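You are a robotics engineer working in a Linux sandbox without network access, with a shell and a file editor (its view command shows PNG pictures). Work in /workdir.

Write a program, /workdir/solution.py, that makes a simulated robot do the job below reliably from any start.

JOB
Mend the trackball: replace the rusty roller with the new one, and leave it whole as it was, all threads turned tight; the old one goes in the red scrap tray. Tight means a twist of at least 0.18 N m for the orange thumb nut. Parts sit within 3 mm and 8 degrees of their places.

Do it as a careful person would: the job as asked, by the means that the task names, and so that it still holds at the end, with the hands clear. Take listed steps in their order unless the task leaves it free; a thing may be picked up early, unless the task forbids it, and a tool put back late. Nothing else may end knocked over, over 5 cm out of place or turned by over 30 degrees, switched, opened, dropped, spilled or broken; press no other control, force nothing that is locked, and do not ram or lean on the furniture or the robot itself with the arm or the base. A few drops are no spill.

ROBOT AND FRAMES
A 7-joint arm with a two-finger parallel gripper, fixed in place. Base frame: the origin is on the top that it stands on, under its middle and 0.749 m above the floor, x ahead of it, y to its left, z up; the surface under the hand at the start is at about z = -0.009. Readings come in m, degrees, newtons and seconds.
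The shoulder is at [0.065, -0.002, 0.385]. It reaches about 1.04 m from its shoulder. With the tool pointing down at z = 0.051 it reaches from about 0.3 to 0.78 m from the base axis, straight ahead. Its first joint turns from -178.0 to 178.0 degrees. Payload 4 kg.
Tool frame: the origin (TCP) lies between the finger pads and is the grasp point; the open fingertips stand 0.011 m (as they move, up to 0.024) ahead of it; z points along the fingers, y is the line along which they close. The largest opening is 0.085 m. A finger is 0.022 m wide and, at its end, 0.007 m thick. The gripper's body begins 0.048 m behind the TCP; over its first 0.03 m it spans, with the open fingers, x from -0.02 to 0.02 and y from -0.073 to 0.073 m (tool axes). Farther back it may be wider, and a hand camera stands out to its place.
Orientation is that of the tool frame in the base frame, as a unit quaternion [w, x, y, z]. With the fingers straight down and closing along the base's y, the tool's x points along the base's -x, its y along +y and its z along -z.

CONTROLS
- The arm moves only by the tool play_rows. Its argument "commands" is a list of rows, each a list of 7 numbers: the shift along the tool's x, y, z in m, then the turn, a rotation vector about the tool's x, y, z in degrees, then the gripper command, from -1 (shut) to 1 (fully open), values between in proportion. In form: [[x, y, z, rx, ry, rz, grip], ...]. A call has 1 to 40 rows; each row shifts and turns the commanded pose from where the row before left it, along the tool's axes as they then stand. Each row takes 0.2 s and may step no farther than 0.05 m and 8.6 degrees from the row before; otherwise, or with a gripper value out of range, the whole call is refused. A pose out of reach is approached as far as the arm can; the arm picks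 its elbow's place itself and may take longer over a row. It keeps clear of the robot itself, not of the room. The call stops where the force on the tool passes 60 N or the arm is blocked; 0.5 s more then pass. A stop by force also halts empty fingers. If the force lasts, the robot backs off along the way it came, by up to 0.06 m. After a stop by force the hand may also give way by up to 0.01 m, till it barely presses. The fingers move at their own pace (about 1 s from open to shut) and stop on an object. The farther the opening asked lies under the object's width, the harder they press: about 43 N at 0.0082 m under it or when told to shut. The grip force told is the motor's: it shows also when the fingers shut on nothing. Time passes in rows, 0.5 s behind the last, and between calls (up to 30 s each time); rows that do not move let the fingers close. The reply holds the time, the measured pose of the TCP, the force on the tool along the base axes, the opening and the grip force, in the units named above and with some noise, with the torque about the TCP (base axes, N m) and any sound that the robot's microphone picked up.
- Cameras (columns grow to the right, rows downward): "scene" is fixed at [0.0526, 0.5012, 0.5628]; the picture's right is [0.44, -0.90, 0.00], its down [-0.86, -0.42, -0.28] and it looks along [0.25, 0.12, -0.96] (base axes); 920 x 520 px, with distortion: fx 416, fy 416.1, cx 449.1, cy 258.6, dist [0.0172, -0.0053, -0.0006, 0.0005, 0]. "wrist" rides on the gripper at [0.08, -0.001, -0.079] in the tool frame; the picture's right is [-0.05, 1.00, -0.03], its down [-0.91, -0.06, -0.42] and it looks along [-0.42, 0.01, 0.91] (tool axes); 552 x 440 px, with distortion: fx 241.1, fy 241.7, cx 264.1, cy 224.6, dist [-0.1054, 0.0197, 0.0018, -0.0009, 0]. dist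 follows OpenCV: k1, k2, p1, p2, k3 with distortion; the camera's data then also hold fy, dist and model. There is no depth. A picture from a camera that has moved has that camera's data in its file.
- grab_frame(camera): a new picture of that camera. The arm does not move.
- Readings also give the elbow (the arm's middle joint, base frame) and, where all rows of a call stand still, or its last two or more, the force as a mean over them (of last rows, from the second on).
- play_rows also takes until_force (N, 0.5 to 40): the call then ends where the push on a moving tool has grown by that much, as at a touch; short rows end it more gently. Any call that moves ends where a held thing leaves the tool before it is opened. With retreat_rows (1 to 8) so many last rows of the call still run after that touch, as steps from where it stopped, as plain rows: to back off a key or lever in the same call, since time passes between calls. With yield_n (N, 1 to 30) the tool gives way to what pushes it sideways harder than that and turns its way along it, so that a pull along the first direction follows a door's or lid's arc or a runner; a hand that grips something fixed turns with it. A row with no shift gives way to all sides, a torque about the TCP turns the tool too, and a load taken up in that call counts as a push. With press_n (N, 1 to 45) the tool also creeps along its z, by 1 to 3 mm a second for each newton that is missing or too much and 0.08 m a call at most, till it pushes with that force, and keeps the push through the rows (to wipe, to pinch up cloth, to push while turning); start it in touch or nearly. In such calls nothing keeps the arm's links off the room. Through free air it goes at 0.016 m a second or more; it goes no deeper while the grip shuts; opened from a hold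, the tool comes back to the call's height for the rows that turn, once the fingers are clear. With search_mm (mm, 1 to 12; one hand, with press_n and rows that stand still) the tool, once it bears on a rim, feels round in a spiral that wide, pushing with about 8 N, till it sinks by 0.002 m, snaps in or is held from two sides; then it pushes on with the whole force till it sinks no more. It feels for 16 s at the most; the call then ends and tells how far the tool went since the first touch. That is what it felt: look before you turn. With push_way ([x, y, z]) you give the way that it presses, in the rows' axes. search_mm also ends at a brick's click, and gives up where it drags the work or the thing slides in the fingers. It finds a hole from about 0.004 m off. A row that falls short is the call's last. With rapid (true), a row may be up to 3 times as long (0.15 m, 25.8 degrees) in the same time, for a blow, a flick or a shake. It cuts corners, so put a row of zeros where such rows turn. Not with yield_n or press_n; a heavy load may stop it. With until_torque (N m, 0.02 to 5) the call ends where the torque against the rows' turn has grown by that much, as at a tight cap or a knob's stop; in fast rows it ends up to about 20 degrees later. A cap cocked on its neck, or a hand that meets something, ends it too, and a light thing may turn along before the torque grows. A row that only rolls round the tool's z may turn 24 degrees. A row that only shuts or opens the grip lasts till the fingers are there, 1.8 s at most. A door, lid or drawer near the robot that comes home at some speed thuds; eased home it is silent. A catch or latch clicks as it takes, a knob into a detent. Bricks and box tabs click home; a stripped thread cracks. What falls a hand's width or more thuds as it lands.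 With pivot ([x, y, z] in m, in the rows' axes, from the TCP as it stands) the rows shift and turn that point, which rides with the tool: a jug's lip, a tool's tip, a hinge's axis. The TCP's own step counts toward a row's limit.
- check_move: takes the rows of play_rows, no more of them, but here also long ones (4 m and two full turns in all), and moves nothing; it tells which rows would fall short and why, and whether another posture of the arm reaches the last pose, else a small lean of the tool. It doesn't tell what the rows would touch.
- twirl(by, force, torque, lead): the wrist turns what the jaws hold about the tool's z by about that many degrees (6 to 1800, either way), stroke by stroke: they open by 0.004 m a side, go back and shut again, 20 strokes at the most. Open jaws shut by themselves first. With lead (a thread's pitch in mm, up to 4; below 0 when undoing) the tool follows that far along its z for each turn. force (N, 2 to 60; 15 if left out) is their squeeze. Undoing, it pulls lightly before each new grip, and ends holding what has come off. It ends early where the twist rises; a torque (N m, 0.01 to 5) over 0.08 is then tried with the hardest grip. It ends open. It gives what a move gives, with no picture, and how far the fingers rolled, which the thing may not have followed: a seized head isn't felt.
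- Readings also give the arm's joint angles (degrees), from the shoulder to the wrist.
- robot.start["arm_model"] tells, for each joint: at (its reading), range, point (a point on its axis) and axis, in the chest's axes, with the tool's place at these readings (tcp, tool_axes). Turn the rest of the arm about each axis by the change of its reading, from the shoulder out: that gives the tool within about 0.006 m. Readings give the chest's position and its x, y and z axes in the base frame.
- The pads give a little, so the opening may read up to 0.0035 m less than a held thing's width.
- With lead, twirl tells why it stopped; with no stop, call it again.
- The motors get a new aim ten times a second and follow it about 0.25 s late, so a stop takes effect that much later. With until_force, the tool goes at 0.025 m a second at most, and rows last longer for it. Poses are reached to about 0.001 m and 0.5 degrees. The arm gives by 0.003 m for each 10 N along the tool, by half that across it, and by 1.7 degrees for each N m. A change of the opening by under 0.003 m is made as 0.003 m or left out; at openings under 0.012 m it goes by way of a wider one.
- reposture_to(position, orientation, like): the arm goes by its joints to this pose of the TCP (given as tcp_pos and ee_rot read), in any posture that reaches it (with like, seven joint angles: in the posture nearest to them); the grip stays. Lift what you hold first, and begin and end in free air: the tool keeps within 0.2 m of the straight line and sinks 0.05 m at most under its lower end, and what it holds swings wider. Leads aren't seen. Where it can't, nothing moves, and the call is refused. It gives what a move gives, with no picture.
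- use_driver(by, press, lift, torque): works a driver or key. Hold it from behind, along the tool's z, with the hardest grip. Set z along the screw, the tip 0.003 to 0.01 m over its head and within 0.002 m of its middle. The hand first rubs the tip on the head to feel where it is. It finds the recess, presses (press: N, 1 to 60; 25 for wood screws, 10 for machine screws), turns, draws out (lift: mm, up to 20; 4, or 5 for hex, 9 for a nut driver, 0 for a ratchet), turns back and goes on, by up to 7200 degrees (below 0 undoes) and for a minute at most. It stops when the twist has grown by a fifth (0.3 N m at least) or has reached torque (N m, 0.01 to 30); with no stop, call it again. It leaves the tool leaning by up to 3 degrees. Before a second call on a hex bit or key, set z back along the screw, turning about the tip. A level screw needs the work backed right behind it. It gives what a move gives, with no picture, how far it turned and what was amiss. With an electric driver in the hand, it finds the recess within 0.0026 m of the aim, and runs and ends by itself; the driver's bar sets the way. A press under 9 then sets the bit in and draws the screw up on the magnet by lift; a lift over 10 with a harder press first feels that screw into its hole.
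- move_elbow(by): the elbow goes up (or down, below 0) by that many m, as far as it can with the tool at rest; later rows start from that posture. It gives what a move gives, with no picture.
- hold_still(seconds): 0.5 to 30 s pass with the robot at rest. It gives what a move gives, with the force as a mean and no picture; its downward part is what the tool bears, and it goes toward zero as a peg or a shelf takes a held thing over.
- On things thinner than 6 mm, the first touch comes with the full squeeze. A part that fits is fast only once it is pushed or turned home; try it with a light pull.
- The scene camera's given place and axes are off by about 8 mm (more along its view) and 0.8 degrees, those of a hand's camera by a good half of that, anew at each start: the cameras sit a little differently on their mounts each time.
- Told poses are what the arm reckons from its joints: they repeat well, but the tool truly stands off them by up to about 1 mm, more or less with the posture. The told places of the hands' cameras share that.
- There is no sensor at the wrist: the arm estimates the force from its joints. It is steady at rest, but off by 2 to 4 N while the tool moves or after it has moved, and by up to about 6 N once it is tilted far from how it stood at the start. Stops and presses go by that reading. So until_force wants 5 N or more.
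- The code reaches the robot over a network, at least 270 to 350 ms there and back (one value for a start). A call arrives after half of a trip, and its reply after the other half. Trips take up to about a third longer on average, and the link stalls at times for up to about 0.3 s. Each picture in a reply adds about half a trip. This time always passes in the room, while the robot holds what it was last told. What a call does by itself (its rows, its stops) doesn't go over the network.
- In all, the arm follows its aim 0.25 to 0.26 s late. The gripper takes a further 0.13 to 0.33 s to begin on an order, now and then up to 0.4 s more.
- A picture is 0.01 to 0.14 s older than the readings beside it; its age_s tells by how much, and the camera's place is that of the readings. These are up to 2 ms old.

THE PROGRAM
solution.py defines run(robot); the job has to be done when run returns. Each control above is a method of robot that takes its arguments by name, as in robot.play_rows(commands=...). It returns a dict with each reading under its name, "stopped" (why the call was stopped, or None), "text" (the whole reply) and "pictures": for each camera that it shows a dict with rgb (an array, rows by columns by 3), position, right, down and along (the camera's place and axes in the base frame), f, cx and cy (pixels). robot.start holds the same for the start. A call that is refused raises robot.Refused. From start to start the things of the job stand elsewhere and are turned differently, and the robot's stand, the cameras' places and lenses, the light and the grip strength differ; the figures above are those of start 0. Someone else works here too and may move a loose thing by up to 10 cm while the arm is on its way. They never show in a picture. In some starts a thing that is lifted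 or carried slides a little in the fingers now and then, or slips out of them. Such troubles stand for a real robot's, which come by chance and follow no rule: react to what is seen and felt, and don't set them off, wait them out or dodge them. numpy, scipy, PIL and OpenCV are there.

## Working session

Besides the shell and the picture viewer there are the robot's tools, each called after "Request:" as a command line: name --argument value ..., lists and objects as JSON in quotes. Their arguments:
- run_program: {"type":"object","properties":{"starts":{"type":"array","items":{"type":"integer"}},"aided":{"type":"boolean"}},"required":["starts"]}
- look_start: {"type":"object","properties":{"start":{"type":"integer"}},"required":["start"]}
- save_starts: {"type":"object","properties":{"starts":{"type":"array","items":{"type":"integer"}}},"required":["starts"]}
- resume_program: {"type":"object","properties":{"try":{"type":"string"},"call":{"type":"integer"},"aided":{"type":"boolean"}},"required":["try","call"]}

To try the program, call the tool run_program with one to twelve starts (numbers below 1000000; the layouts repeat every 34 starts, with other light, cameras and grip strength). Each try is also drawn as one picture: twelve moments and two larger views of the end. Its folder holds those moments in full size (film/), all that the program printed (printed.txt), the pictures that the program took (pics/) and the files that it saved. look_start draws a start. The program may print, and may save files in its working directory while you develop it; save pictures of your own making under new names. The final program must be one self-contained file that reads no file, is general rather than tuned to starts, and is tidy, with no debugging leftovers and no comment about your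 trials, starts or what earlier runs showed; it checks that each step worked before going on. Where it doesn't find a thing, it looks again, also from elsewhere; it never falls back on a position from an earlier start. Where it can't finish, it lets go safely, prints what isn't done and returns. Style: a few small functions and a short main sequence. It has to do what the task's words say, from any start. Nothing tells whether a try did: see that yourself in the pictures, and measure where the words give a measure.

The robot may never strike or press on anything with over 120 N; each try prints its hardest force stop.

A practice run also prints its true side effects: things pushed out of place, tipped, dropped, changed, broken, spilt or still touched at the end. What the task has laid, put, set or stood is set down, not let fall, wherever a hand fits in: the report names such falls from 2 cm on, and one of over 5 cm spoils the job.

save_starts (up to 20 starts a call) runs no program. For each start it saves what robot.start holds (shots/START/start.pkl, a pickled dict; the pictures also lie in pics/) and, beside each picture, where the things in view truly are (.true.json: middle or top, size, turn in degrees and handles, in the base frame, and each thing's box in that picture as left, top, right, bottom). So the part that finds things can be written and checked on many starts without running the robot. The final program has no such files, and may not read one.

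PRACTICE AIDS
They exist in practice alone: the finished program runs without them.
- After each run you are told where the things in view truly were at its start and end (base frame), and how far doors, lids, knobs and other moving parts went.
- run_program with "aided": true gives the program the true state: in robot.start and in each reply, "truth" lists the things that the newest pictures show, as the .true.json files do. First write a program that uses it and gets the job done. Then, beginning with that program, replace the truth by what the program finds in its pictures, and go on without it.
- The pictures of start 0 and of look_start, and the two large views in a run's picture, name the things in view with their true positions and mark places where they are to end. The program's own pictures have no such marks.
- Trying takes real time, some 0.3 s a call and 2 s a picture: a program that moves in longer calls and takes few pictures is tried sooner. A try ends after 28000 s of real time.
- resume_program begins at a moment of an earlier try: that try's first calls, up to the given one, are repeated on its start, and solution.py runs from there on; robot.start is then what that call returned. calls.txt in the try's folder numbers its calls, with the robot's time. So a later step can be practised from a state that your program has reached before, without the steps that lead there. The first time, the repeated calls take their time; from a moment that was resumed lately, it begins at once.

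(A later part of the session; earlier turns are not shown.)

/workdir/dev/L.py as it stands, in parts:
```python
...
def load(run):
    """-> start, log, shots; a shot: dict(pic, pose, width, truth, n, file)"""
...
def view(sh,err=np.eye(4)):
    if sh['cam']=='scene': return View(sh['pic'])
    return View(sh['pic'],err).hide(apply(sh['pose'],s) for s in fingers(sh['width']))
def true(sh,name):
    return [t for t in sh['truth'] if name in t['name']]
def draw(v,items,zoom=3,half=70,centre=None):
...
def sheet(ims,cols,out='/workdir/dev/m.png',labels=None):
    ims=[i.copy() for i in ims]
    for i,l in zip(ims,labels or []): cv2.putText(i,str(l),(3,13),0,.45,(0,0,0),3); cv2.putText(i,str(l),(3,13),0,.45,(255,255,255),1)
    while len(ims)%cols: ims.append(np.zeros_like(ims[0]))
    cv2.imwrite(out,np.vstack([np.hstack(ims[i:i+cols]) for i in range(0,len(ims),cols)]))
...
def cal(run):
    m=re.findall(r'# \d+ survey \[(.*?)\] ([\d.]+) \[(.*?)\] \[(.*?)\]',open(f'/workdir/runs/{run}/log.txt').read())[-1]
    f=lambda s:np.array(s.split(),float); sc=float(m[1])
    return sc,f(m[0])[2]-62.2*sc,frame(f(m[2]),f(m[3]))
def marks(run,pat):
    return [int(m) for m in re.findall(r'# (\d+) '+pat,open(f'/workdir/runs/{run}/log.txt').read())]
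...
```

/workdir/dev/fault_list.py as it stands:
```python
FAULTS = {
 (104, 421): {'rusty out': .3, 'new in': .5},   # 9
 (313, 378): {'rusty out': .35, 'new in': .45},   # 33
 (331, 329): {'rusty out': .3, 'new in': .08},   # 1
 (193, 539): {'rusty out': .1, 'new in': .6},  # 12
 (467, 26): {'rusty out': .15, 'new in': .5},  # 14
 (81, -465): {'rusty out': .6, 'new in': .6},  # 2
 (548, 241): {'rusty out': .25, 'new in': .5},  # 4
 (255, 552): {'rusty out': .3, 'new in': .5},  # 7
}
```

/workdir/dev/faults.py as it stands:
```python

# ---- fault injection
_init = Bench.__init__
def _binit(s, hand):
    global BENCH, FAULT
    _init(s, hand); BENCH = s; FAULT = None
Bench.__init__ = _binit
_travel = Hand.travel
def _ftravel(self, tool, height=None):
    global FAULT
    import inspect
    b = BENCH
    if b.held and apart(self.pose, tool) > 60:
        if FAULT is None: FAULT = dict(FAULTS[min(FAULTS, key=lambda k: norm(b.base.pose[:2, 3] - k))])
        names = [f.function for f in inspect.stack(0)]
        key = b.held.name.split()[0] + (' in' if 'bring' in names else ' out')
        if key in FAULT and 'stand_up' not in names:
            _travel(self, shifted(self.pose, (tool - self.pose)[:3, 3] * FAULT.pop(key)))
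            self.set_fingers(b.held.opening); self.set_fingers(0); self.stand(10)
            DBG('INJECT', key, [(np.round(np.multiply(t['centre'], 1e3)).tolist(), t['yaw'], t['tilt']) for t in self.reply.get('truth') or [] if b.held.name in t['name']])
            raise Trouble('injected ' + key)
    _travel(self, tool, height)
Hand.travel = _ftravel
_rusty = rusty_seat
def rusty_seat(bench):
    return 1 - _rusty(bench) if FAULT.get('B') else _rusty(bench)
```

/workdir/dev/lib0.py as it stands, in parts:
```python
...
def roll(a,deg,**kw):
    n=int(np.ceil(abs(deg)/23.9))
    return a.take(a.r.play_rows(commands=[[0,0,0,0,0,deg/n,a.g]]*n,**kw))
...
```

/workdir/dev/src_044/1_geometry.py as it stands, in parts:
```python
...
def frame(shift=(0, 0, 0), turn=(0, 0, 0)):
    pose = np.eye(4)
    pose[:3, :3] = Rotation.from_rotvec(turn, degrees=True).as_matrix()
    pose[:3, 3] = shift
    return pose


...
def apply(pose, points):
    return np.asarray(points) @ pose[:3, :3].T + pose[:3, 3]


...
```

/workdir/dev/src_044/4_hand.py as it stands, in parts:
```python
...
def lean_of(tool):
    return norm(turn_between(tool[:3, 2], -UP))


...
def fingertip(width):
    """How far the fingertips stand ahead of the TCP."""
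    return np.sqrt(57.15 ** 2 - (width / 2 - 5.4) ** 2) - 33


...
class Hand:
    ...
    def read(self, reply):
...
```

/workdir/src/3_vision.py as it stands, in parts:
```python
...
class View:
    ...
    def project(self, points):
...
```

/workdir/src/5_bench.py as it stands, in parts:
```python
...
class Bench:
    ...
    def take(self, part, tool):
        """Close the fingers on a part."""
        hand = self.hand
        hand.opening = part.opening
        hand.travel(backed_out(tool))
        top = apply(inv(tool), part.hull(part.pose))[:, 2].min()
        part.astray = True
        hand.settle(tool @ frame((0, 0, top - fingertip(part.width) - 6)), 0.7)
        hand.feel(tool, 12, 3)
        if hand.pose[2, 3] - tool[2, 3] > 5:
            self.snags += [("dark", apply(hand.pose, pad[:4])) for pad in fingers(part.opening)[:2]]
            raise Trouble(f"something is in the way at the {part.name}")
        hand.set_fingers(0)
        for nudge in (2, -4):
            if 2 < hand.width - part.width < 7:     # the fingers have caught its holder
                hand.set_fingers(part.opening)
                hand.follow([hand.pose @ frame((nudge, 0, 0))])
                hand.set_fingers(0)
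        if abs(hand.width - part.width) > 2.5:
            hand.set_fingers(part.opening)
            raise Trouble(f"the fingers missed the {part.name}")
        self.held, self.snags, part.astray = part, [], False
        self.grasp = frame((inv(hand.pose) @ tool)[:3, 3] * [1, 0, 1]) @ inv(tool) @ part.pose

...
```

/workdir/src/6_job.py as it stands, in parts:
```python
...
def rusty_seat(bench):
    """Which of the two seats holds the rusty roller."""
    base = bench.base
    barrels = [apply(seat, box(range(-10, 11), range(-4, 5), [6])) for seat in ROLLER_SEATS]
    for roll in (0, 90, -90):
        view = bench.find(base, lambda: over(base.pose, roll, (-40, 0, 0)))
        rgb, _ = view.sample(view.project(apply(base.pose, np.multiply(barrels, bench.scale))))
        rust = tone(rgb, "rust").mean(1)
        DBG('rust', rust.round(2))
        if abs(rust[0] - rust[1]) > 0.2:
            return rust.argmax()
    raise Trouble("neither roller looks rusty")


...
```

```bash
cd /workdir; for r in 3071 3076 3073 3060 3065 3068; do echo == $r; grep "  #" runs/045_start$r/log.txt | sed -n '/INJECT/,$p' | awk '$3=="INJECT"||$3=="TROUBLE"||$3=="pull_clear"||($3=="inspect"&&$6>0.5)' | sed 's/rusty roller//; s/ at \[[^]]*\]//; s/  # //; s/something is in the way at the/WAY/; s/TROUBLE the  is nowhere to be seen/NOWHERE/; s/  */ /g' | cut -c1-90 | head -17 | paste -sd'|'; done
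```

```text
== 3071
189 INJECT [([7.0, -10.0, 26.0], 168)] |197 inspect 0.55 up [0.12 0. 0.99] y42 err [-0.9, -0.6, 0.4] dy-0 tilt168|197 pull_clear [179.0, 169.0, 227.0] |200 TROUBLE WAY |212 inspect 0.52 up [0.12 0. 0.99] y43 err [-0.5, -0.2, -0.9] dy1 tilt168|212 pull_clear [266.0, 238.0, 228.0] |216 TROUBLE WAY |228 inspect 0.63 up [0.12 0. 0.99] y42 err [-1.3, -0.9, -0.0] dy-0 tilt168|228 pull_clear [257.0, 242.0, 224.0] |231 TROUBLE WAY |243 inspect 0.58 up [0.12 0. 0.99] y42 err [-0.8, -0.6, -0.4] dy-0 tilt168|243 pull_clear [266.0, 242.0, 227.0] |246 TROUBLE WAY |298 NOWHERE |304 inspect 0.55 up [0.12 0. 0.99] y42 err [-0.9, -0.9, 0.6] dy-0 tilt168|304 pull_clear [261.0, 243.0, 226.0] |307 TROUBLE WAY 
== 3076
185 INJECT [([14.0, -3.0, 22.0], 8)] |193 inspect 0.66 up [ 0.35 -0. 0.94] y80 err [-0.1, -0.6, 2.8] dy5 tilt8|193 pull_clear [240.0, 219.0, 274.0] |196 TROUBLE WAY |214 inspect 0.64 up [ 0.41 -0. 0.91] y81 err [-0.0, -0.5, 3.5] dy6 tilt8|214 pull_clear [259.0, 237.0, 281.0] |217 TROUBLE WAY |257 inspect 0.65 up [ 0.47 -0.01 0.88] y79 err [-0.2, -0.8, 2.2] dy4 tilt8|257 pull_clear [275.0, 249.0, 289.0] |260 TROUBLE WAY |283 inspect 0.63 up [0.48 0. 0.88] y81 err [-0.3, -0.7, 2.2] dy6 tilt8|283 pull_clear [276.0, 248.0, 289.0] |286 TROUBLE WAY |294 inspect 0.61 up [0.4 0.01 0.91] y79 err [-0.1, -0.8, 2.5] dy4 tilt8|294 pull_clear [274.0, 245.0, 285.0] |300 TROUBLE WAY |319 inspect 0.56 up [0.12 0. 0.99] y-109 err [-1.5, -7.2, -1.5] dy176 tilt8
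== 3073
173 INJECT [([4.0, -16.0, 24.0], 98)] |181 inspect 0.64 up [0.12 0. 0.99] y105 err [-0.4, -2.0, -0.7] dy-1 tilt98|181 pull_clear [184.0, 182.0, 234.0] |184 TROUBLE WAY |192 inspect 0.62 up [0.12 0. 0.99] y106 err [-0.5, -2.3, -0.8] dy0 tilt98|192 pull_clear [260.0, 242.0, 233.0] |195 TROUBLE WAY |203 inspect 0.65 up [0.12 0. 0.99] y106 err [-0.6, -2.3, -1.7] dy-0 tilt98|203 pull_clear [262.0, 247.0, 234.0] |209 TROUBLE WAY |217 inspect 0.63 up [0.12 0. 0.99] y108 err [-0.9, -2.3, -1.5] dy2 tilt98|217 pull_clear [262.0, 248.0, 233.0] |220 TROUBLE WAY |228 inspect 0.59 up [0.12 0. 0.99] y107 err [-0.8, -2.0, -1.0] dy1 tilt98|228 pull_clear [264.0, 244.0, 234.0] |231 TROUBLE WAY |239 inspect 0.62 up [0.12 0. 0.99] y106 err [-0.5, -2.1, -1.1] dy-0 tilt98
== 3060
172 INJECT [([-7.0, 13.0, 25.0], 24)] |210 inspect 0.55 up [0.12 0. 0.99] y36 err [7.7, 6.1, 0.4] dy-179 tilt24|210 pull_clear [250.0, 217.0, 184.0] |217 TROUBLE WAY |227 inspect 0.55 up [0.12 0. 0.99] y39 err [6.1, 6.4, 3.7] dy-177 tilt22|227 pull_clear [260.0, 237.0, 183.0] |231 TROUBLE WAY |244 TROUBLE a move ended early (stopped in row 5: the arm was blocked (arm near the robot'|250 inspect 0.59 up [0.12 0. 0.99] y-144 err [0.7, 1.4, -1.1] dy-0 tilt22|250 pull_clear [272.0, 260.0, 168.0] |253 TROUBLE WAY |261 inspect 0.61 up [0.12 0. 0.99] y-145 err [0.8, 1.7, -0.1] dy-1 tilt23|261 pull_clear [271.0, 258.0, 165.0] |264 TROUBLE WAY |272 inspect 0.52 up [0.12 0. 0.99] y-143 err [0.8, 1.5, -0.9] dy1 tilt23|272 pull_clear [272.0, 259.0, 179.0] |275 TROUBLE WAY 
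== 3065
173 INJECT [([14.0, -114.0, 10.0], 45)] |181 inspect 0.66 up [0.12 0. 0.99] y136 err [0.7, -1.0, 1.0] dy1 tilt45|181 pull_clear [17.0, 1.0, 149.0] |187 TROUBLE a move ended early (stopped in row 6: the held thing left the tool; the comman|195 inspect 0.65 up [0.12 0. 0.99] y6 err [-0.0, -0.3, 1.0] dy0 tilt161|195 pull_clear [120.0, 2.0, 185.0] |207 TROUBLE something lies where the was to be set down |218 inspect 0.6 up [0.12 0. 0.99] y105 err [0.9, 0.0, -0.1] dy-1 tilt156|218 pull_clear [1.0, 1.0, 1.0] |227 INJECT [([74.0, -152.0, 10.0], 16)] |235 inspect 0.6 up [0.12 0. 0.99] y-137 err [0.2, 0.8, 0.9] dy-1 tilt16|235 pull_clear [110.0, 3.0, 40.0] |262 INJECT [([7.0, -46.0, 25.0], 98)] |270 inspect 0.63 up [0.12 0. 0.99] y-94 err [-0.8, -8.3, 2.0] dy-180 tilt98|270 pull_clear [204.0, 162.0, 46.0] 
== 3068
190 INJECT [([-111.0, -114.0, 11.0], 41)] |198 inspect 0.51 up [0.12 0. 0.99] y62 err [-0.4, 0.4, -0.2] dy-0 tilt41|198 pull_clear [152.0, 166.0, 9.0] |223 TROUBLE a move ended early (stopped in row 6: the held thing left the tool; the comman|231 inspect 0.59 up [0.12 0. 0.99] y167 err [-0.2, -0.3, 0.2] dy-1 tilt36|231 pull_clear [105.0, 2.0, 176.0] |255 INJECT [([8.0, -7.0, 25.0], 121)] |263 inspect 0.56 up [0.12 0. 0.99] y12 err [-2.1, -0.2, -0.7] dy0 tilt121|263 pull_clear [189.0, 154.0, 247.0] |291 INJECT [([199.0, -284.0, -729.0], 34)] |332 NOWHERE |371 NOWHERE |414 NOWHERE |460 NOWHERE |507 NOWHERE |554 NOWHERE |598 NOWHERE 
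```

```bash
cd /workdir && cat > dev/t_v.py <<'E'
exec(open('/workdir/dev/L.py').read())
ims=[];labs=[]
for r in (3071,3076,3073,3060):
    run=f'045_start{r}'; st,log,shots=load(run); sc,tz,err=cal(run); n0=marks(run,'INJECT')[0]; k=0
    for s in shots:
        if s['n']>n0 and s['pose'][2,3]<200 and true(s,'rusty'):
            c=np.multiply(true(s,'rusty')[0]['centre'],1e3)
            if norm(c[:2]-s['pose'][:2,3])<70:
                im=draw(view(s,err),[],3,45,view(s,err).project(c)); ims.append((255*(im/255.)**.65).astype(np.uint8)); labs.append(f"{r} {s['n']}"); k+=1
                if k==2: break
sheet(ims,4,labels=labs)
E
python3 dev/t_v.py
```

```text
(no output)
```

View /workdir/dev/m.png

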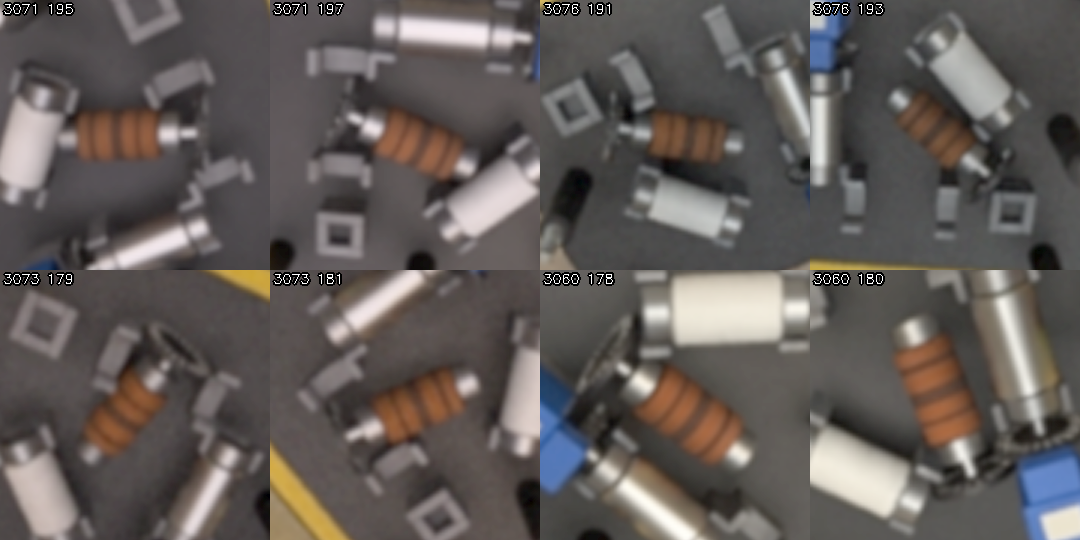

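```bash
cd /workdir && cat > dev/t_w.py <<'E'
exec(open('/workdir/dev/L.py').read())
for r in (3071,3076,3073,3060):
    run=f'045_start{r}'; st,log=pickle.load(open(f'/workdir/runs/{run}/log.pkl','rb')); sc,tz,err=cal(run); out=[]
    for n in marks(run,'TROUBLE something is in the way'):
        o=log[n-1][2]; P=frame(np.multiply(o['tcp_pos'],1e3)); P[:3,:3]=Rotation.from_quat(np.roll(o['ee_rot'],-1)).as_matrix(); w=o['gripper_width']*1e3
        out.append('%.1f/l%.0f/w%.0f'%((apply(P,(0,0,fingertip(w)))[2]-tz)/sc,lean_of(P),w))
    print(r,sc,*out)
E
python3 dev/t_w.py; grep -B7 "TROUBLE something lies" runs/045_start3065/log.txt | sed 's/ j \[[^]]*\]//' | cut -c1-200
```

```text
3071 1.081 34.2/l1/w30 34.3/l1/w30 34.3/l1/w30 34.1/l1/w30 34.0/l1/w30 34.0/l1/w30 34.1/l1/w22 34.1/l1/w30
3076 0.936 35.9/l9/w28 39.9/l0/w28 35.5/l10/w28 35.4/l10/w28 39.8/l1/w28 39.1/l1/w28 40.1/l3/w28
3073 0.976 33.6/l1/w29 34.0/l1/w29 33.1/l1/w29 32.9/l1/w29 34.2/l1/w29 34.1/l1/w29 33.8/l1/w29 25.3/l1/w29 33.5/l1/w29
3060 1.051 27.4/l1/w22 34.0/l1/w30 34.1/l1/w30 34.0/l1/w30 36.4/l1/w30 33.6/l1/w30 34.3/l2/w30
  # 203 handiest rusty roller 1 lean 1 roll 4 
204 t628 play<travel<set_down<park 22  [164.9, -561.8, 143.9] F [0.0, 1.27, -0.06] T -0.12 w16.7
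205 look<check_grasp<set_down<park<pull_clear<lift_out {'camera': 'wrist'}
  # 205 grasp rusty roller [-0.  -0.   0.8] [-0.  0.  0.] 0.55 0.49 at [166.1, -566.6, 125.6] y105 err [0.1, -0.6, 0.6] dy1 tilt157
206 t633 play<settle<lower<set_down 4 {'until_force': 15} [165.4, -562.0, 55.0] F [1.4, 1.1, 1.5] T -0.06 w16.7
207 t635 play<feel<lower<set_down<park 23 {'until_force': 7} [165.5, -562.3, 39.0] F [-0.6, 0.7, 1.6] T -0.05 w0.0 stopped in row 9: the held thing left the tool; the commanded pose is now the measure
  # 207 lower rusty roller [ 0.4 -0.5 16.4] 
  # 207 TROUBLE something lies where the rusty roller was to be set down 
```

```bash
cd /workdir && ls && ls dev | head -80 && cat dev/build.sh && wc -l src/* dev/final_044.py && diff -r src dev/src_044
```

```text
__pycache__
dev
pics
runs
shots
solution.py
src
start0
D.npy
L.py
audit.py
build.sh
cal16.pkl
drops.py
ds.sh
e_survey.py
ev.sh
fault_list.py
faults.py
final_030.py
final_044.py
g1.py
g2.py
lg.sh
lib0.py
m.png
m2.png
mk_roll.py
mont.py
nips.py
nutlog.py
ov.py
ov_scene_0.png
ov_scene_12.png
ov_scene_24.png
ov_wrist_0.png
ov_wrist_17.png
replay.py
roll.pkl
rollers.pkl
seek.pkl
slides.py
src_020
src_021
src_028
src_030
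src_036
src_037
src_039
src_044
sub.py
t_a.py
t_b.py
t_blind.py
t_c.py
t_cal.py
t_col.py
t_d.py
t_dim.py
t_e.py
t_elb.py
t_f.py
t_free.py
t_g.py
t_h.py
t_hole.py
t_i.py
t_j.py
t_k.py
t_l.py
t_leaf.py
t_m.py
t_n.py
t_new.py
t_o.py
t_p.py
t_plate.py
t_q.py
t_r.py
t_rep.py
t_rusty.py
t_s.py
t_scene.py
t_seek.py
t_spot.py
t_u.py
t_v.py
t_w.py
#!/bin/bash
cd /workdir
if [ "$1" = final ]; then cat src/[0-9]*.py | grep -v '^ *DBG(' > solution.py
elif [ "$1" = faults ]; then cat src/[0-9]*.py dev/tail.py dev/faults.py dev/fault_list.py > solution.py
else cat src/[0-9]*.py dev/tail.py > solution.py; fi
python3 -m py_compile solution.py; python3 -m pyflakes solution.py 2>/dev/null; wc -l solution.py
    99 src/1_geometry.py
    79 src/2_parts.py
   354 src/3_vision.py
   227 src/4_hand.py
   378 src/5_bench.py
   412 src/6_job.py
  1526 dev/final_044.py
  3075 total
diff -r src/2_parts.py dev/src_044/2_parts.py
68,71d67
< FORKS = [("grey", box((x - 3, x + 3), (-10, 10), (-18, 2))) for x in (-16.5, 16.5)]
< SOCKET = [("grey", box((-7.5, 7.5), (-7.5, 7.5), (-8, 8.4)))]
< HOLDERS = sum([posed(FORKS, seat) for seat in ROLLER_SEATS + [IDLER_SEAT]]
<               + [posed(SOCKET, seat) for seat in SENSOR_SEATS], [])
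diff -r src/5_bench.py dev/src_044/5_bench.py
240,241c240
<         holders = HOLDERS if without.askew and not without.seated else []
<         solids += posed(scaled(BASE + POSTS + holders, self.scale), self.base.pose)
---
>         solids += posed(scaled(BASE + POSTS, self.scale), self.base.pose)
282a282,283
>         elif self.snags and part.kind == "roller":
>             tools += [shifted(tool, by * part.pose[:3, 0]) for tool in tools for by in (-12, 9)]
diff -r src/6_job.py dev/src_044/6_job.py
86c86
<     return replace(part, width=(high - low)[axis], slack=8, grips=grips, seated=False)
---
>     return replace(part, width=(high - low)[axis], grips=grips)
107c107,110
<     """If a roller lies too close to something for the usual grip, lay it in the open first."""
---
>     """If a roller has rolled up against something, take it by its ends and lay it in the open."""
>     def bother(way):
>         return bench.bothers(way, way.tools(roller.pose)).min()
> 
112,118c115,118
<     slid = [shifted(grip, (by, 0, 0)) for by in (0, -6, 5, -12, 9) for grip in roller.grips]
<     doubts = {roller: 0, replace(roller, slack=5, grips=slid): 30, by_ends: 110}
<     DBG('pull_clear', [bench.bothers(way, way.tools(way.pose)).min().round() for way in doubts])
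<     way = min(doubts, key=lambda way: doubts[way] + bench.bothers(way, way.tools(way.pose)).min())
<     if way is not roller:
<         way.spot = bench.spot_of(roller)
<         bench.take(way, bench.grip_for(way))
---
>     DBG('pull_clear', round(bother(by_ends), 0), round(bother(roller), 0))
>     if bother(by_ends) + 100 < bother(roller):
>         by_ends.spot = bench.spot_of(roller)
>         bench.take(by_ends, bench.handiest(by_ends, by_ends.tools(roller.pose)))
120c120
<         roller.pose, roller.askew = way.pose, False
---
>         roller.pose, roller.askew = by_ends.pose, False
```

```bash
cd /workdir && cp dev/final_044.py solution.py && cat src/1_geometry* src/2_parts*
```

```text
"""Mend a trackball: open it, swap the rusty roller for the new one, and close it again.

Lengths are in mm and angles in degrees. Poses are 4 x 4 matrices in the robot's base frame.
"""
from contextlib import suppress
from dataclasses import dataclass, replace
from itertools import chain, islice, product

import cv2
import numpy as np
from numpy.linalg import inv, norm
from scipy.optimize import least_squares
from scipy.spatial.transform import Rotation


class Trouble(Exception):
    """A step did not work."""


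# ---------------------------------------------------------------- geometry

UP = np.array([0.0, 0.0, 1.0])


def frame(shift=(0, 0, 0), turn=(0, 0, 0)):
    pose = np.eye(4)
    pose[:3, :3] = Rotation.from_rotvec(turn, degrees=True).as_matrix()
    pose[:3, 3] = shift
    return pose


def spin(yaw):
    return frame(turn=(0, 0, yaw))


def shifted(pose, by):
    return frame(by) @ pose


def raised(pose, by):
    return shifted(pose, by * UP)


def turned(pose, turn, pivot):
    return frame(pivot, turn) @ frame(-pivot) @ pose


def apply(pose, points):
    return np.asarray(points) @ pose[:3, :3].T + pose[:3, 3]


def turn_of(pose):
    return Rotation.from_matrix(pose[:3, :3]).as_rotvec(degrees=True)


def turn_between(a, b):
    """The shortest turn that takes direction a to direction b."""
    axis = np.cross(a, b)
    return axis / max(norm(axis), 1e-9) * np.degrees(np.arctan2(norm(axis), np.dot(a, b)))


def bearing(vector):
    return np.degrees(np.arctan2(vector[1], vector[0]))


def wrap(angle):
    return (angle + 180) % 360 - 180


def apart(a, b):
    """The level distance between two poses."""
    return norm(a[:2, 3] - b[:2, 3])


def box(xs, ys, zs):
    return np.array([[x, y, z] for x in xs for y in ys for z in zs], float)


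def post(radius, zs, x=0, y=0):
    ring = np.radians(np.arange(0, 360, 10))
    return np.array([[x + radius * np.cos(a), y + radius * np.sin(a), z] for z in zs for a in ring])


def rod(radius, xs):
    return post(radius, xs)[:, [2, 0, 1]]


def sphere(radius):
    levels = np.radians(np.arange(-85, 90, 10))
    return np.vstack([post(radius * np.cos(a), [radius * np.sin(a)]) for a in levels])


def level_grid(centre, radius, cell):
    """Points of a level square round centre; rows run along y and columns along x."""
    count = int(radius / cell)
    x, y = np.meshgrid(*[np.arange(-count, count + 1) * cell] * 2)
    return np.dstack([x, y, 0 * x]) + centre


# ---------------------------------------------------------------- the things
# A shape is a list of (colour, corners of a convex solid) at nominal size.

NUT = [("orange", post(12.45, (3.8, 15.4))),
       ("not orange", post(5.5, (0, 3.8))),
       ("not bright", post(2.8, [15.4]))]
COVER = [("yellow", box((-73, 73), (-64, 64), (0, 4))),
         ("dark", post(34, (4, 11))),
         ("dark", box((-19.6, 19.6), (50.6, 57.8), (4, 19.6))),
         ("dark", box((-19.6, 19.6), (-57.8, -50.6), (4, 19.6)))]
BALL = [("red", sphere(28.6))]
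SENSOR = [("blue", box((-6.9, 6.9), (-8.8, 8.8), (8.4, 33.1))),
          ("blue", box((-16.3, -6.9), (-6.9, 6.9), (25.2, 32.8))),
          ("not bright", box((-4.4, 4.4), (-4.4, 4.4), (0, 8.4))),
          ("not blue", box((-4.1, 4.1), (-5.15, 5.15), [33.1]))]
ROLLER = [("grey", np.r_[rod(7.9, (-12, 12)), rod(6.3, (-19.5, 19.5))]),
          ("grey", rod(12.7, (25.4, 27.2)))]
GLEAM = [("pale", rod(2.4, (-19, 19)) + 3 * UP)]
RUST = [("rust", rod(7.9, (-11, 11)))]
BASE = [("dark", box((-79.3, 79.3), (-73.4, 73.4), (2, 14))),
        ("yellow", box((-70.4, 70.4), (-72.2, -64), (13.9, 14)))]
SCRAP_TRAY = [("red", box((-64, 64), (-64, 64), (2, 28)))]
SPARES_TRAY = [("green", box((-75, 75), (-90, 90), (0, 10)))]

# Where the parts sit, in the frame of the trackball's base.
COVER_SEAT = frame((0, 0, 58.2))
NUT_SEATS = [frame((-58, 0, 62.2)), frame((58, 0, 62.2))]
BALL_SEAT = frame((0, 0, 53.6))
ROLLER_SEATS = [frame((0, -29.2, 31.8)), frame((-29.2, 0, 31.8), (0, 0, 90))]
IDLER_SEAT = frame((20.6, 20.6, 31.8), (0, 0, -45))
SENSOR_SEATS = [seat @ frame((41.2, 0, -9.8)) for seat in ROLLER_SEATS]

# The ways that a part can lie on a level surface, the proper one first.
NUT_RESTS = [frame(), frame((0, 0, 12.45), (0, 90, 0)), frame((0, 0, 15.4), (180, 0, 0))]
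SENSOR_RESTS = [frame(), frame((0, 0, 6.9), (0, 90, 0)), frame((0, 0, 3.5), (0, -63, 0)),
                frame((0, 0, 8.8), (90, 0, 0)), frame((0, 0, 8.8), (-90, 0, 0)),
                frame((0, 0, 33.1), (180, 0, 0))]
ROLLER_RESTS = [frame((0, 0, 9.5), (0, -7, 0))]
BALL_RESTS = [frame((0, 0, 28.6))]


def posed(shape, pose):
    return [(colour, apply(pose, corners)) for colour, corners in shape]


def scaled(shape, scale):
    return [(colour, corners * scale) for colour, corners in shape]


def corners_of(shape):
    return np.vstack([corners for _, corners in shape])


def upward(shape):
    return sorted(shape, key=lambda solid: round(solid[1][:, 2].max(), 3))


def rim_of(tray):
    x, y, z = corners_of(tray).max(0)
    walls = box((x - 4, x), (-y, y), (0, z)), box((-x, x), (y - 4, y), (0, z))
    return [(tray[0][0], wall * [side, side, 1]) for wall in walls for side in (-1, 1)]


CLOSED = posed(COVER, COVER_SEAT) + [("red", np.r_[post(24, [69]), post(15, [78])])]
STUD_END = [("not yellow", post(3, (10, 12.8)))]
POSTS = ([("dark", post(6, (14, 58.2), x, y)) for x in (-64, 64) for y in (-54, 54)]
         + [("dark", post(4, (14, 75), x)) for x in (-58, 58)])
FORKS = [("grey", box((x - 3, x + 3), (-10, 10), (-18, 2))) for x in (-16.5, 16.5)]
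SOCKET = [("grey", box((-7.5, 7.5), (-7.5, 7.5), (-8, 8.4)))]
HOLDERS = sum([posed(FORKS, seat) for seat in ROLLER_SEATS + [IDLER_SEAT]]
              + [posed(SOCKET, seat) for seat in SENSOR_SEATS], [])

# The robot stands with its mast on a plate that overhangs the table.
PLATE = box((-120, 122), (-120, 238), (60, 102))
STAND = [("dark", post(100, (0, 102))),
         ("grey", post(55, (0, 450), 60)),
         ("grey", post(35, (0, 700), -60, 180))]
```

```bash
cd /workdir && cat src/3_vision*
```

```text
# ---------------------------------------------------------------- seeing

def ramp(value, zero, one):
    return np.clip((value - zero) / (one - zero), 0, 1)


COLOURS = {
    "yellow": lambda r, g, b: ramp(b / g, .8, .25) * ramp(g / r, .48, .6) * ramp(g / r, 1.25, 1.05),
    "orange": lambda r, g, b: ramp(g / r, .8, .5) * ramp(g / r, .22, .34) * ramp(b / g, 1.05, .8),
    "red": lambda r, g, b: ramp(g / r, .65, .28),
    "rust": lambda r, g, b: ramp(g / r, .9, .5) * ramp(g / r, .25, .38),
    "blue": lambda r, g, b: ramp(b / r, 1.05, 1.8) * ramp(b / g, 1, 1.25),
    "green": lambda r, g, b: ramp(g / r, 1.1, 1.9) * ramp(g / b, 1.15, 1.5),
    "grey": lambda r, g, b: ramp(np.log(abs(np.maximum(r, g) - b) + 10), 4.7, 3.1),
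    "bright": lambda r, g, b: ramp(np.log(r), 2.7, 5.5),
    "pale": lambda r, g, b: ramp(np.log(b), 3.6, 5.6),
    "dark": lambda r, g, b: ramp(np.maximum(r, g), 150, 40),
}


def tone(rgb, colour):
    """How much each pixel has the named colour, from 0 to 1."""
    if colour.startswith("not "):
        return 1 - tone(rgb, colour[4:])
    return COLOURS[colour](*np.moveaxis(np.maximum(rgb, 0) + 8, -1, 0))


def paint(canvas, points, value):
    hull = cv2.convexHull(np.round(points * 16).astype(np.int32))
    cv2.fillConvexPoly(canvas, hull, value, shift=4)


def camera_pose(picture):
    pose = frame(np.multiply(picture["position"], 1000))
    pose[:3, :3] = np.c_[picture["right"], picture["down"], picture["along"]]
    return pose


class View:
    """A picture with its camera. error is the camera's true pose in its told frame."""

    def __init__(self, picture, error=np.eye(4)):
        self.rgb = cv2.GaussianBlur(np.asarray(picture["rgb"], np.float32), (0, 0), 0.7)
        self.told = camera_pose(picture)
        self.pose = self.told @ error
        self.focal = np.array([picture["f"], picture.get("fy", picture["f"])])
        self.centre = np.array([picture["cx"], picture["cy"]])
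        self.distortion = picture.get("dist", np.zeros(5))
        self.clear = np.zeros(self.rgb.shape[:2], np.float32)
        self.clear[3:-3, 3:-3] = 1

    def hide(self, solids):
        """Disregard the pixels that these solids cover."""
        for corners in solids:
            paint(self.clear, self.project(corners), 0)
        return self

    def keep(self, points):
        """Disregard the pixels outside these points."""
        inside = np.zeros_like(self.clear)
        paint(inside, self.project(points), 1)
        self.clear *= inside
        return self

    def slopes(self, points):
        local = apply(inv(self.pose), points)
        return np.clip(local[..., :2] / np.maximum(local[..., 2:], 1), -3, 3)

    def project(self, points):
        x, y = np.moveaxis(self.slopes(points), -1, 0)
        k1, k2, p1, p2, k3 = self.distortion
        r = np.minimum(x * x + y * y, 4)
        bent = [x * k + 2 * p1 * x * y + p2 * (r + 2 * x * x),
                y * k + 2 * p2 * x * y + p1 * (r + 2 * y * y)]
        return np.stack(bent, -1) * self.focal + self.centre

    def sample(self, pixels):
        """The colours at a grid of pixel positions, and which of them are in clear view."""
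        pixels = pixels.astype(np.float32)
        return (cv2.remap(self.rgb, pixels, None, cv2.INTER_CUBIC, borderMode=cv2.BORDER_REPLICATE),
                cv2.remap(self.clear, pixels, None, cv2.INTER_LINEAR) > 0.99)

    def shows(self, points):
        return self.sample(self.project(points)[None])[1][0]

    def outline(self, corners):
        """Points along a solid's outline, with their pixels and outward normals."""
        hull = cv2.convexHull(np.float32(self.slopes(corners) * 1000), returnPoints=False)[:, 0]
        first, second = hull, np.roll(hull, -1)
        pixels = self.project(corners)
        ends = np.r_[0, np.cumsum(norm(pixels[second] - pixels[first], axis=1))]
        count = int(np.clip(ends[-1] / 2.5, 12, 160))
        spots = (np.arange(count) + 0.5) / count * ends[-1]
        side = np.searchsorted(ends, spots) - 1
        share = (spots - ends[side]) / np.diff(ends)[side]
        weights = np.zeros((count, len(corners)))
        weights[np.arange(count), first[side]] = 1 - share
        weights[np.arange(count), second[side]] = share
        points = weights @ corners
        pixels = self.project(points)
        along = self.project(points + 0.01 * (corners[second] - corners[first])[side]) - pixels
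        return points, pixels, along[:, ::-1] * [1, -1] / (norm(along, axis=1)[:, None] + 1e-12)

    def covers(self, corners, pixels):
        """Which of the pixels lie within the picture of a solid."""
        hull = cv2.convexHull(np.float32(self.project(corners)))
        return np.array([cv2.pointPolygonTest(hull, tuple(pixel), True) > 0.2 for pixel in pixels])

    def edges(self, shape, pose, reach):
        """Look up to reach pixels across a shape's outline for where its colours end.

        Gives rows of (point of the shape, pixel found, normal, share of its solid's outline),
        and how many outlines are in view.
        """
        steps = np.arange(-reach - 2, reach + 2.1, 0.5)
        solids, found, in_view = posed(shape, pose), [], 0
        for colour, corners in solids:
            sight = self.pose[:3, 3] - corners[0]
            if np.ptp(corners @ pose[:3, 2]) < 0.01 and sight @ pose[:3, 2] < 0.4 * norm(sight):
                continue    # a mark on a face that is turned away
            points, pixels, normals = self.outline(corners)
            rgb, clear = self.sample(pixels[:, None] + steps[:, None] * normals[:, None])
            for other_colour, other in solids:
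                higher = other[:, 2].mean() > corners[:, 2].mean() + 1
                if other is not corners and (higher or other_colour == colour):
                    clear[self.covers(other, pixels)] = False
            tones = tone(rgb, colour)
            drop = tones[:, :-8] - tones[:, 8:]
            slope = norm(rgb[:, 5:-3] - rgb[:, 3:-5], axis=2)
            peak = (slope >= np.roll(slope, 1, 1)) & (slope > np.roll(slope, -1, 1))
            peak &= (drop > 0.15) & clear[:, :-8] & clear[:, 8:]
            merit = peak * drop * np.sqrt(slope) * np.exp(-0.5 * (steps[4:-4] / reach) ** 2)
            row, best = np.arange(len(pixels)), merit[:, 1:-1].argmax(1) + 1
            before, top, after = (slope[row, best + k] for k in (-1, 0, 1))
            between = (after - before) / np.maximum(2 * top - before - after, 1e-6) / 4
            ends = pixels + (steps[best + 4] + between)[:, None] * normals
            rows = np.c_[apply(inv(pose), points), ends, normals, np.ones(len(row)) / len(row)]
            found.append(rows[merit[row, best] > 0])
            in_view += clear[:, len(steps) // 2].mean()
        return np.vstack(found), in_view

    def misses(self, edges, pose):
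        """By how many pixels the shape at pose misses the edges found."""
        return ((self.project(apply(pose, edges[:, :3])) - edges[:, 3:5]) * edges[:, 5:7]).sum(1)

    def support(self, shape, pose):
        """The share of a shape's outline that the picture bears out."""
        edges, in_view = self.edges(shape, pose, 2)
        return edges[abs(self.misses(edges, pose)) < 1.3, 7].sum() / max(in_view, 0.3 * len(shape))


LEVEL = (8, 8, 0, 0, 0, 8)


def residuals(views, edges, pose, reach):
    """The misses in all views, with the far ones played down."""
    misses = np.concatenate([view.misses(found, pose) for view, found in zip(views, edges)])
    return reach / 2 * np.arctan(misses * 2 / reach)


def fit(views, shape, guess, spread=LEVEL, reaches=(10, 6, 3, 2), axes=None):
    """Move a shape onto its edges. spread: how far it may shift along and turn about the axes."""
    axes = frame(guess[:3, 3]) if axes is None else axes

    def pose_at(x):
        return axes @ frame(*np.reshape(x * spread, (2, 3))) @ inv(axes) @ guess

    x = np.zeros(6)
    for reach in reaches:
        edges = [view.edges(shape, pose_at(x), reach)[0] for view in views]
        x = least_squares(lambda x: np.r_[residuals(views, edges, pose_at(x), reach), x], x).x
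    return pose_at(x)


def calibrate(views, shape, guess, scale, error):
    """Fit a level shape's pose and scale together with the error of the hand's camera."""
    spread = np.array([20, 20, 8, 0.1, 6, 6, 12, 0.6, 0.6, 0.6])

    def unpack(x):
        x = x * spread
        camera = error @ frame(x[4:7], x[7:])
        for view in views:
            view.pose = view.told @ camera
        return guess @ frame((x[0], x[1], 0), (0, 0, x[2])), scale + x[3], camera

    def sized(x):
        pose, size, _ = unpack(x)
        return pose @ np.diag([size, size, size, 1])

    x = np.zeros(10)
    for reach in (16, 12, 8, 4, 2, 2):
        pose = sized(x)
        edges = [view.edges(shape, pose, reach)[0] for view in views]
        x = least_squares(lambda x: np.r_[residuals(views, edges, sized(x), reach), x], x).x
    return unpack(x)


def peaks(values, spacing, count=8):
    """The highest places of a map, as (value, row, column)."""
    for _ in range(count):
        _, value, _, (column, row) = cv2.minMaxLoc(values)
        yield value, row, column
        cv2.circle(values, (column, row), spacing, 0, cv2.FILLED)


def search(view, shape, poses, radius):
    """Slide a shape over the level from each of the poses; gives (contrast, pose), best first."""
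    corners = corners_of(shape)
    middle = (corners.min(0) + corners.max(0)) / 2
    size = norm(corners - middle, axis=1).max()
    cell = max(size / 24, radius / 200)
    centre = np.mean([apply(pose, middle) for pose in poses], axis=0)
    grid = level_grid(centre, radius + 2 * size, cell)
    rgb, clear = view.sample(view.project(grid))
    colours = sorted({colour for colour, _ in shape if not colour.startswith("not ")})
    tones = [tone(rgb, colour) * clear for colour in colours]
    eye, half = view.pose[:3, 3], int(2 * size / cell)

    def slide(pose):
        here = apply(pose, middle)
        labels = np.zeros((2 * half + 1,) * 2, np.uint8)
        for colour, points in upward(posed(shape, pose)):
            cast = eye + (points - eye) * (centre[2] - eye[2]) / (points[:, 2:] - eye[2])
            label = colours.index(colour) + 1 if colour in colours else 99
            paint(labels, (cast - here)[:, :2] / cell + half, label)
        around = cv2.dilate(labels, np.ones((9, 9), np.uint8)) > 0
        contrasts = []
        for label, seen in enumerate(tones, 1):
            inside, outside = labels == label, around & (labels != label)
            if inside.any():
                kernel = inside / inside.sum() - outside / max(outside.sum(), 1)
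                contrasts.append(cv2.matchTemplate(seen, np.float32(kernel), cv2.TM_CCORR).clip(0))
        if not contrasts:
            return [(0, pose)]
        contrast = np.prod(contrasts, axis=0) ** (1 / len(contrasts))
        return [(value, shifted(pose, (grid[row + half, column + half] - here) * [1, 1, 0]))
                for value, row, column in peaks(contrast, half // 2)]

    roughly = [slide(pose)[0][1] for pose in poses]     # the shape looks different from there
    return sorted(chain(*map(slide, roughly)), key=lambda found: -found[0])


def locate(view, shape, poses, radius, tries=5):
    """The pose near one of poses that the picture bears out best, and how well."""
    def best_fit(starts):
        fits = [fit([view], shape, start, reaches=reaches)
                for start in starts for reaches in ((10, 6, 3, 2), (4, 3, 2))]
        return max(fits, key=lambda pose: view.support(shape, pose))

    def differ(a, b):
        return apart(a, b) > 15 or norm(turn_of(inv(a) @ b)) > 40

    found = []
    for contrast, pose in search(view, shape, poses, radius):
        if contrast > 0.2 and all(differ(other, pose) for _, other in found):
            found.append((contrast + view.support(shape, pose), pose))
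    guesses = [pose for _, pose in sorted(found, key=lambda guess: -guess[0])]
    best = best_fit(poses[:1] + guesses[:tries])
    end_for_end = best_fit([turned(best, 180 * UP, best[:3, 3])])
    if view.support(shape, end_for_end) > view.support(shape, best) + 0.1:
        best = end_for_end
    stands_out = any(apart(best, guess) < 20 for guess in guesses)
    return best, view.support(shape, best) * (1 if stands_out else 0.65)


def all_yaws(pose, period=360):
    yaws = sorted(range(-period // 2, period // 2, 15), key=abs) or [0]
    return [turned(pose, (0, 0, yaw), pose[:3, 3]) for yaw in yaws]


class Chart:
    """A top view of the table round the trackball that tells where there is room."""
    CELL = 4

    def __init__(self, views, footprint):
        self.centre = footprint.mean(0)
        self.grid = level_grid(self.centre, 520, self.CELL)
        self.distance = norm(self.grid - self.centre, axis=2)
        bare, trays, paper = np.zeros((3, *self.distance.shape), bool)
        for view in views:
            rgb, clear = view.sample(view.project(self.grid))
            shades = np.log(np.maximum(rgb, 0) + 8)
            wood = np.median(shades[clear & (abs(self.distance - 140) < 20)], axis=0)
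            r, g, b = np.moveaxis(shades - wood, -1, 0)
            bare |= clear & (norm([(r - g) / 0.1, (g - b) / 0.22, g / 0.6], axis=0) < 1)
            trays |= clear & (tone(rgb, "red") + tone(rgb, "green") > 0.6)
            paper |= clear & (b - r > 0.15) & (g > -0.1)
        bare = self.solid(bare, 5)
        self.leaflet = self.grid[self.largest(self.solid(paper & ~bare, 11))]
        self.uphill, self.front = self.front_of(self.leaflet - self.centre)
        before_leaflet = self.before_leaflet(self.grid)
        self.bare = bare & (before_leaflet > 0)
        row = np.r_[footprint, self.grid[self.solid(trays, 9)]]
        # The floor may look like the table, so only what lies between the things is surely table.
        self.off_table = self.inset(~self.cover(np.r_[row, self.leaflet]))
        self.off_row = self.inset(~self.cover(row)).clip(0)
        self.reach = norm((self.grid - SHOULDER)[..., :2], axis=2)
        near_the_work = (self.off_table < 110) & (self.off_row < 170) & (before_leaflet > 10)
        self.workplace = self.grid[near_the_work & (self.reach > 150) & (self.reach < 860)]

    @staticmethod
    def front_of(points):
        """The direction and distance of the long edge that these points turn toward the origin."""
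        ways = np.array([spin(yaw)[:3, 0] for yaw in range(0, 360, 3)])
        depths = points @ ways.T
        fronts = depths.min(0, initial=999)
        best = (fronts * (depths < fronts + 20).sum(0)).argmax()
        return ways[best], fronts[best]

    @staticmethod
    def solid(mask, size):
        return cv2.medianBlur(np.uint8(mask), size) > 0

    def largest(self, mask):
        labels = cv2.connectedComponents(np.uint8(self.inset(~mask) < 30))[1]
        return mask & (labels == np.bincount(labels[mask], minlength=1).argmax())

    def inset(self, mask):
        """How far each cell lies inside a mask; below 0 outside it."""
        inside = cv2.distanceTransform(np.uint8(mask), cv2.DIST_L2, 5)
        outside = cv2.distanceTransform(np.uint8(~mask), cv2.DIST_L2, 5)
        return np.clip(inside - outside, -999, 999) * self.CELL

    def cover(self, points):
        mask = np.zeros(self.distance.shape, np.uint8)
        if len(points):
            paint(mask, (points - self.grid[0, 0])[:, :2] / self.CELL, 1)
        return mask > 0

    def before_leaflet(self, points):
        return self.front - (points - self.centre) @ self.uphill

    def allows(self, pose):
        return norm(self.workplace[:, :2] - pose[:2, 3], axis=1).min() < 2 * self.CELL

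    def spot_for(self, shape, taken):
        """A pose for a shape on bare table, in easy reach and clear of the footprints taken."""
        free = self.bare & ~np.any([self.cover(points) for points in taken], axis=0)
        room = self.inset(free)
        toll = 0.3 * np.maximum(abs(self.reach - 500) - 140, 0)
        toll += 0.01 * self.distance + 0.1 * self.off_row
        toll += np.maximum(self.off_table + 20 + corners_of(shape)[:, 0].max() / 3, 0)
        spots = []
        for pose in all_yaws(frame(self.centre), 180):
            outline = self.cover(apply(pose, corners_of(shape)))[100:-100, 100:-100]
            gap = cv2.erode(room, np.uint8(outline))
            merit = np.minimum(gap, 45) + 6 * np.minimum(gap - 15, 0) - toll
            best = np.unravel_index(merit.argmax(), merit.shape)
            spots.append((merit[best], shifted(pose, self.grid[best] - self.centre)))
        DBG('spot_for', round(max(spot[0] for spot in spots)))
        return max(spots, key=lambda spot: spot[0])[1]
```

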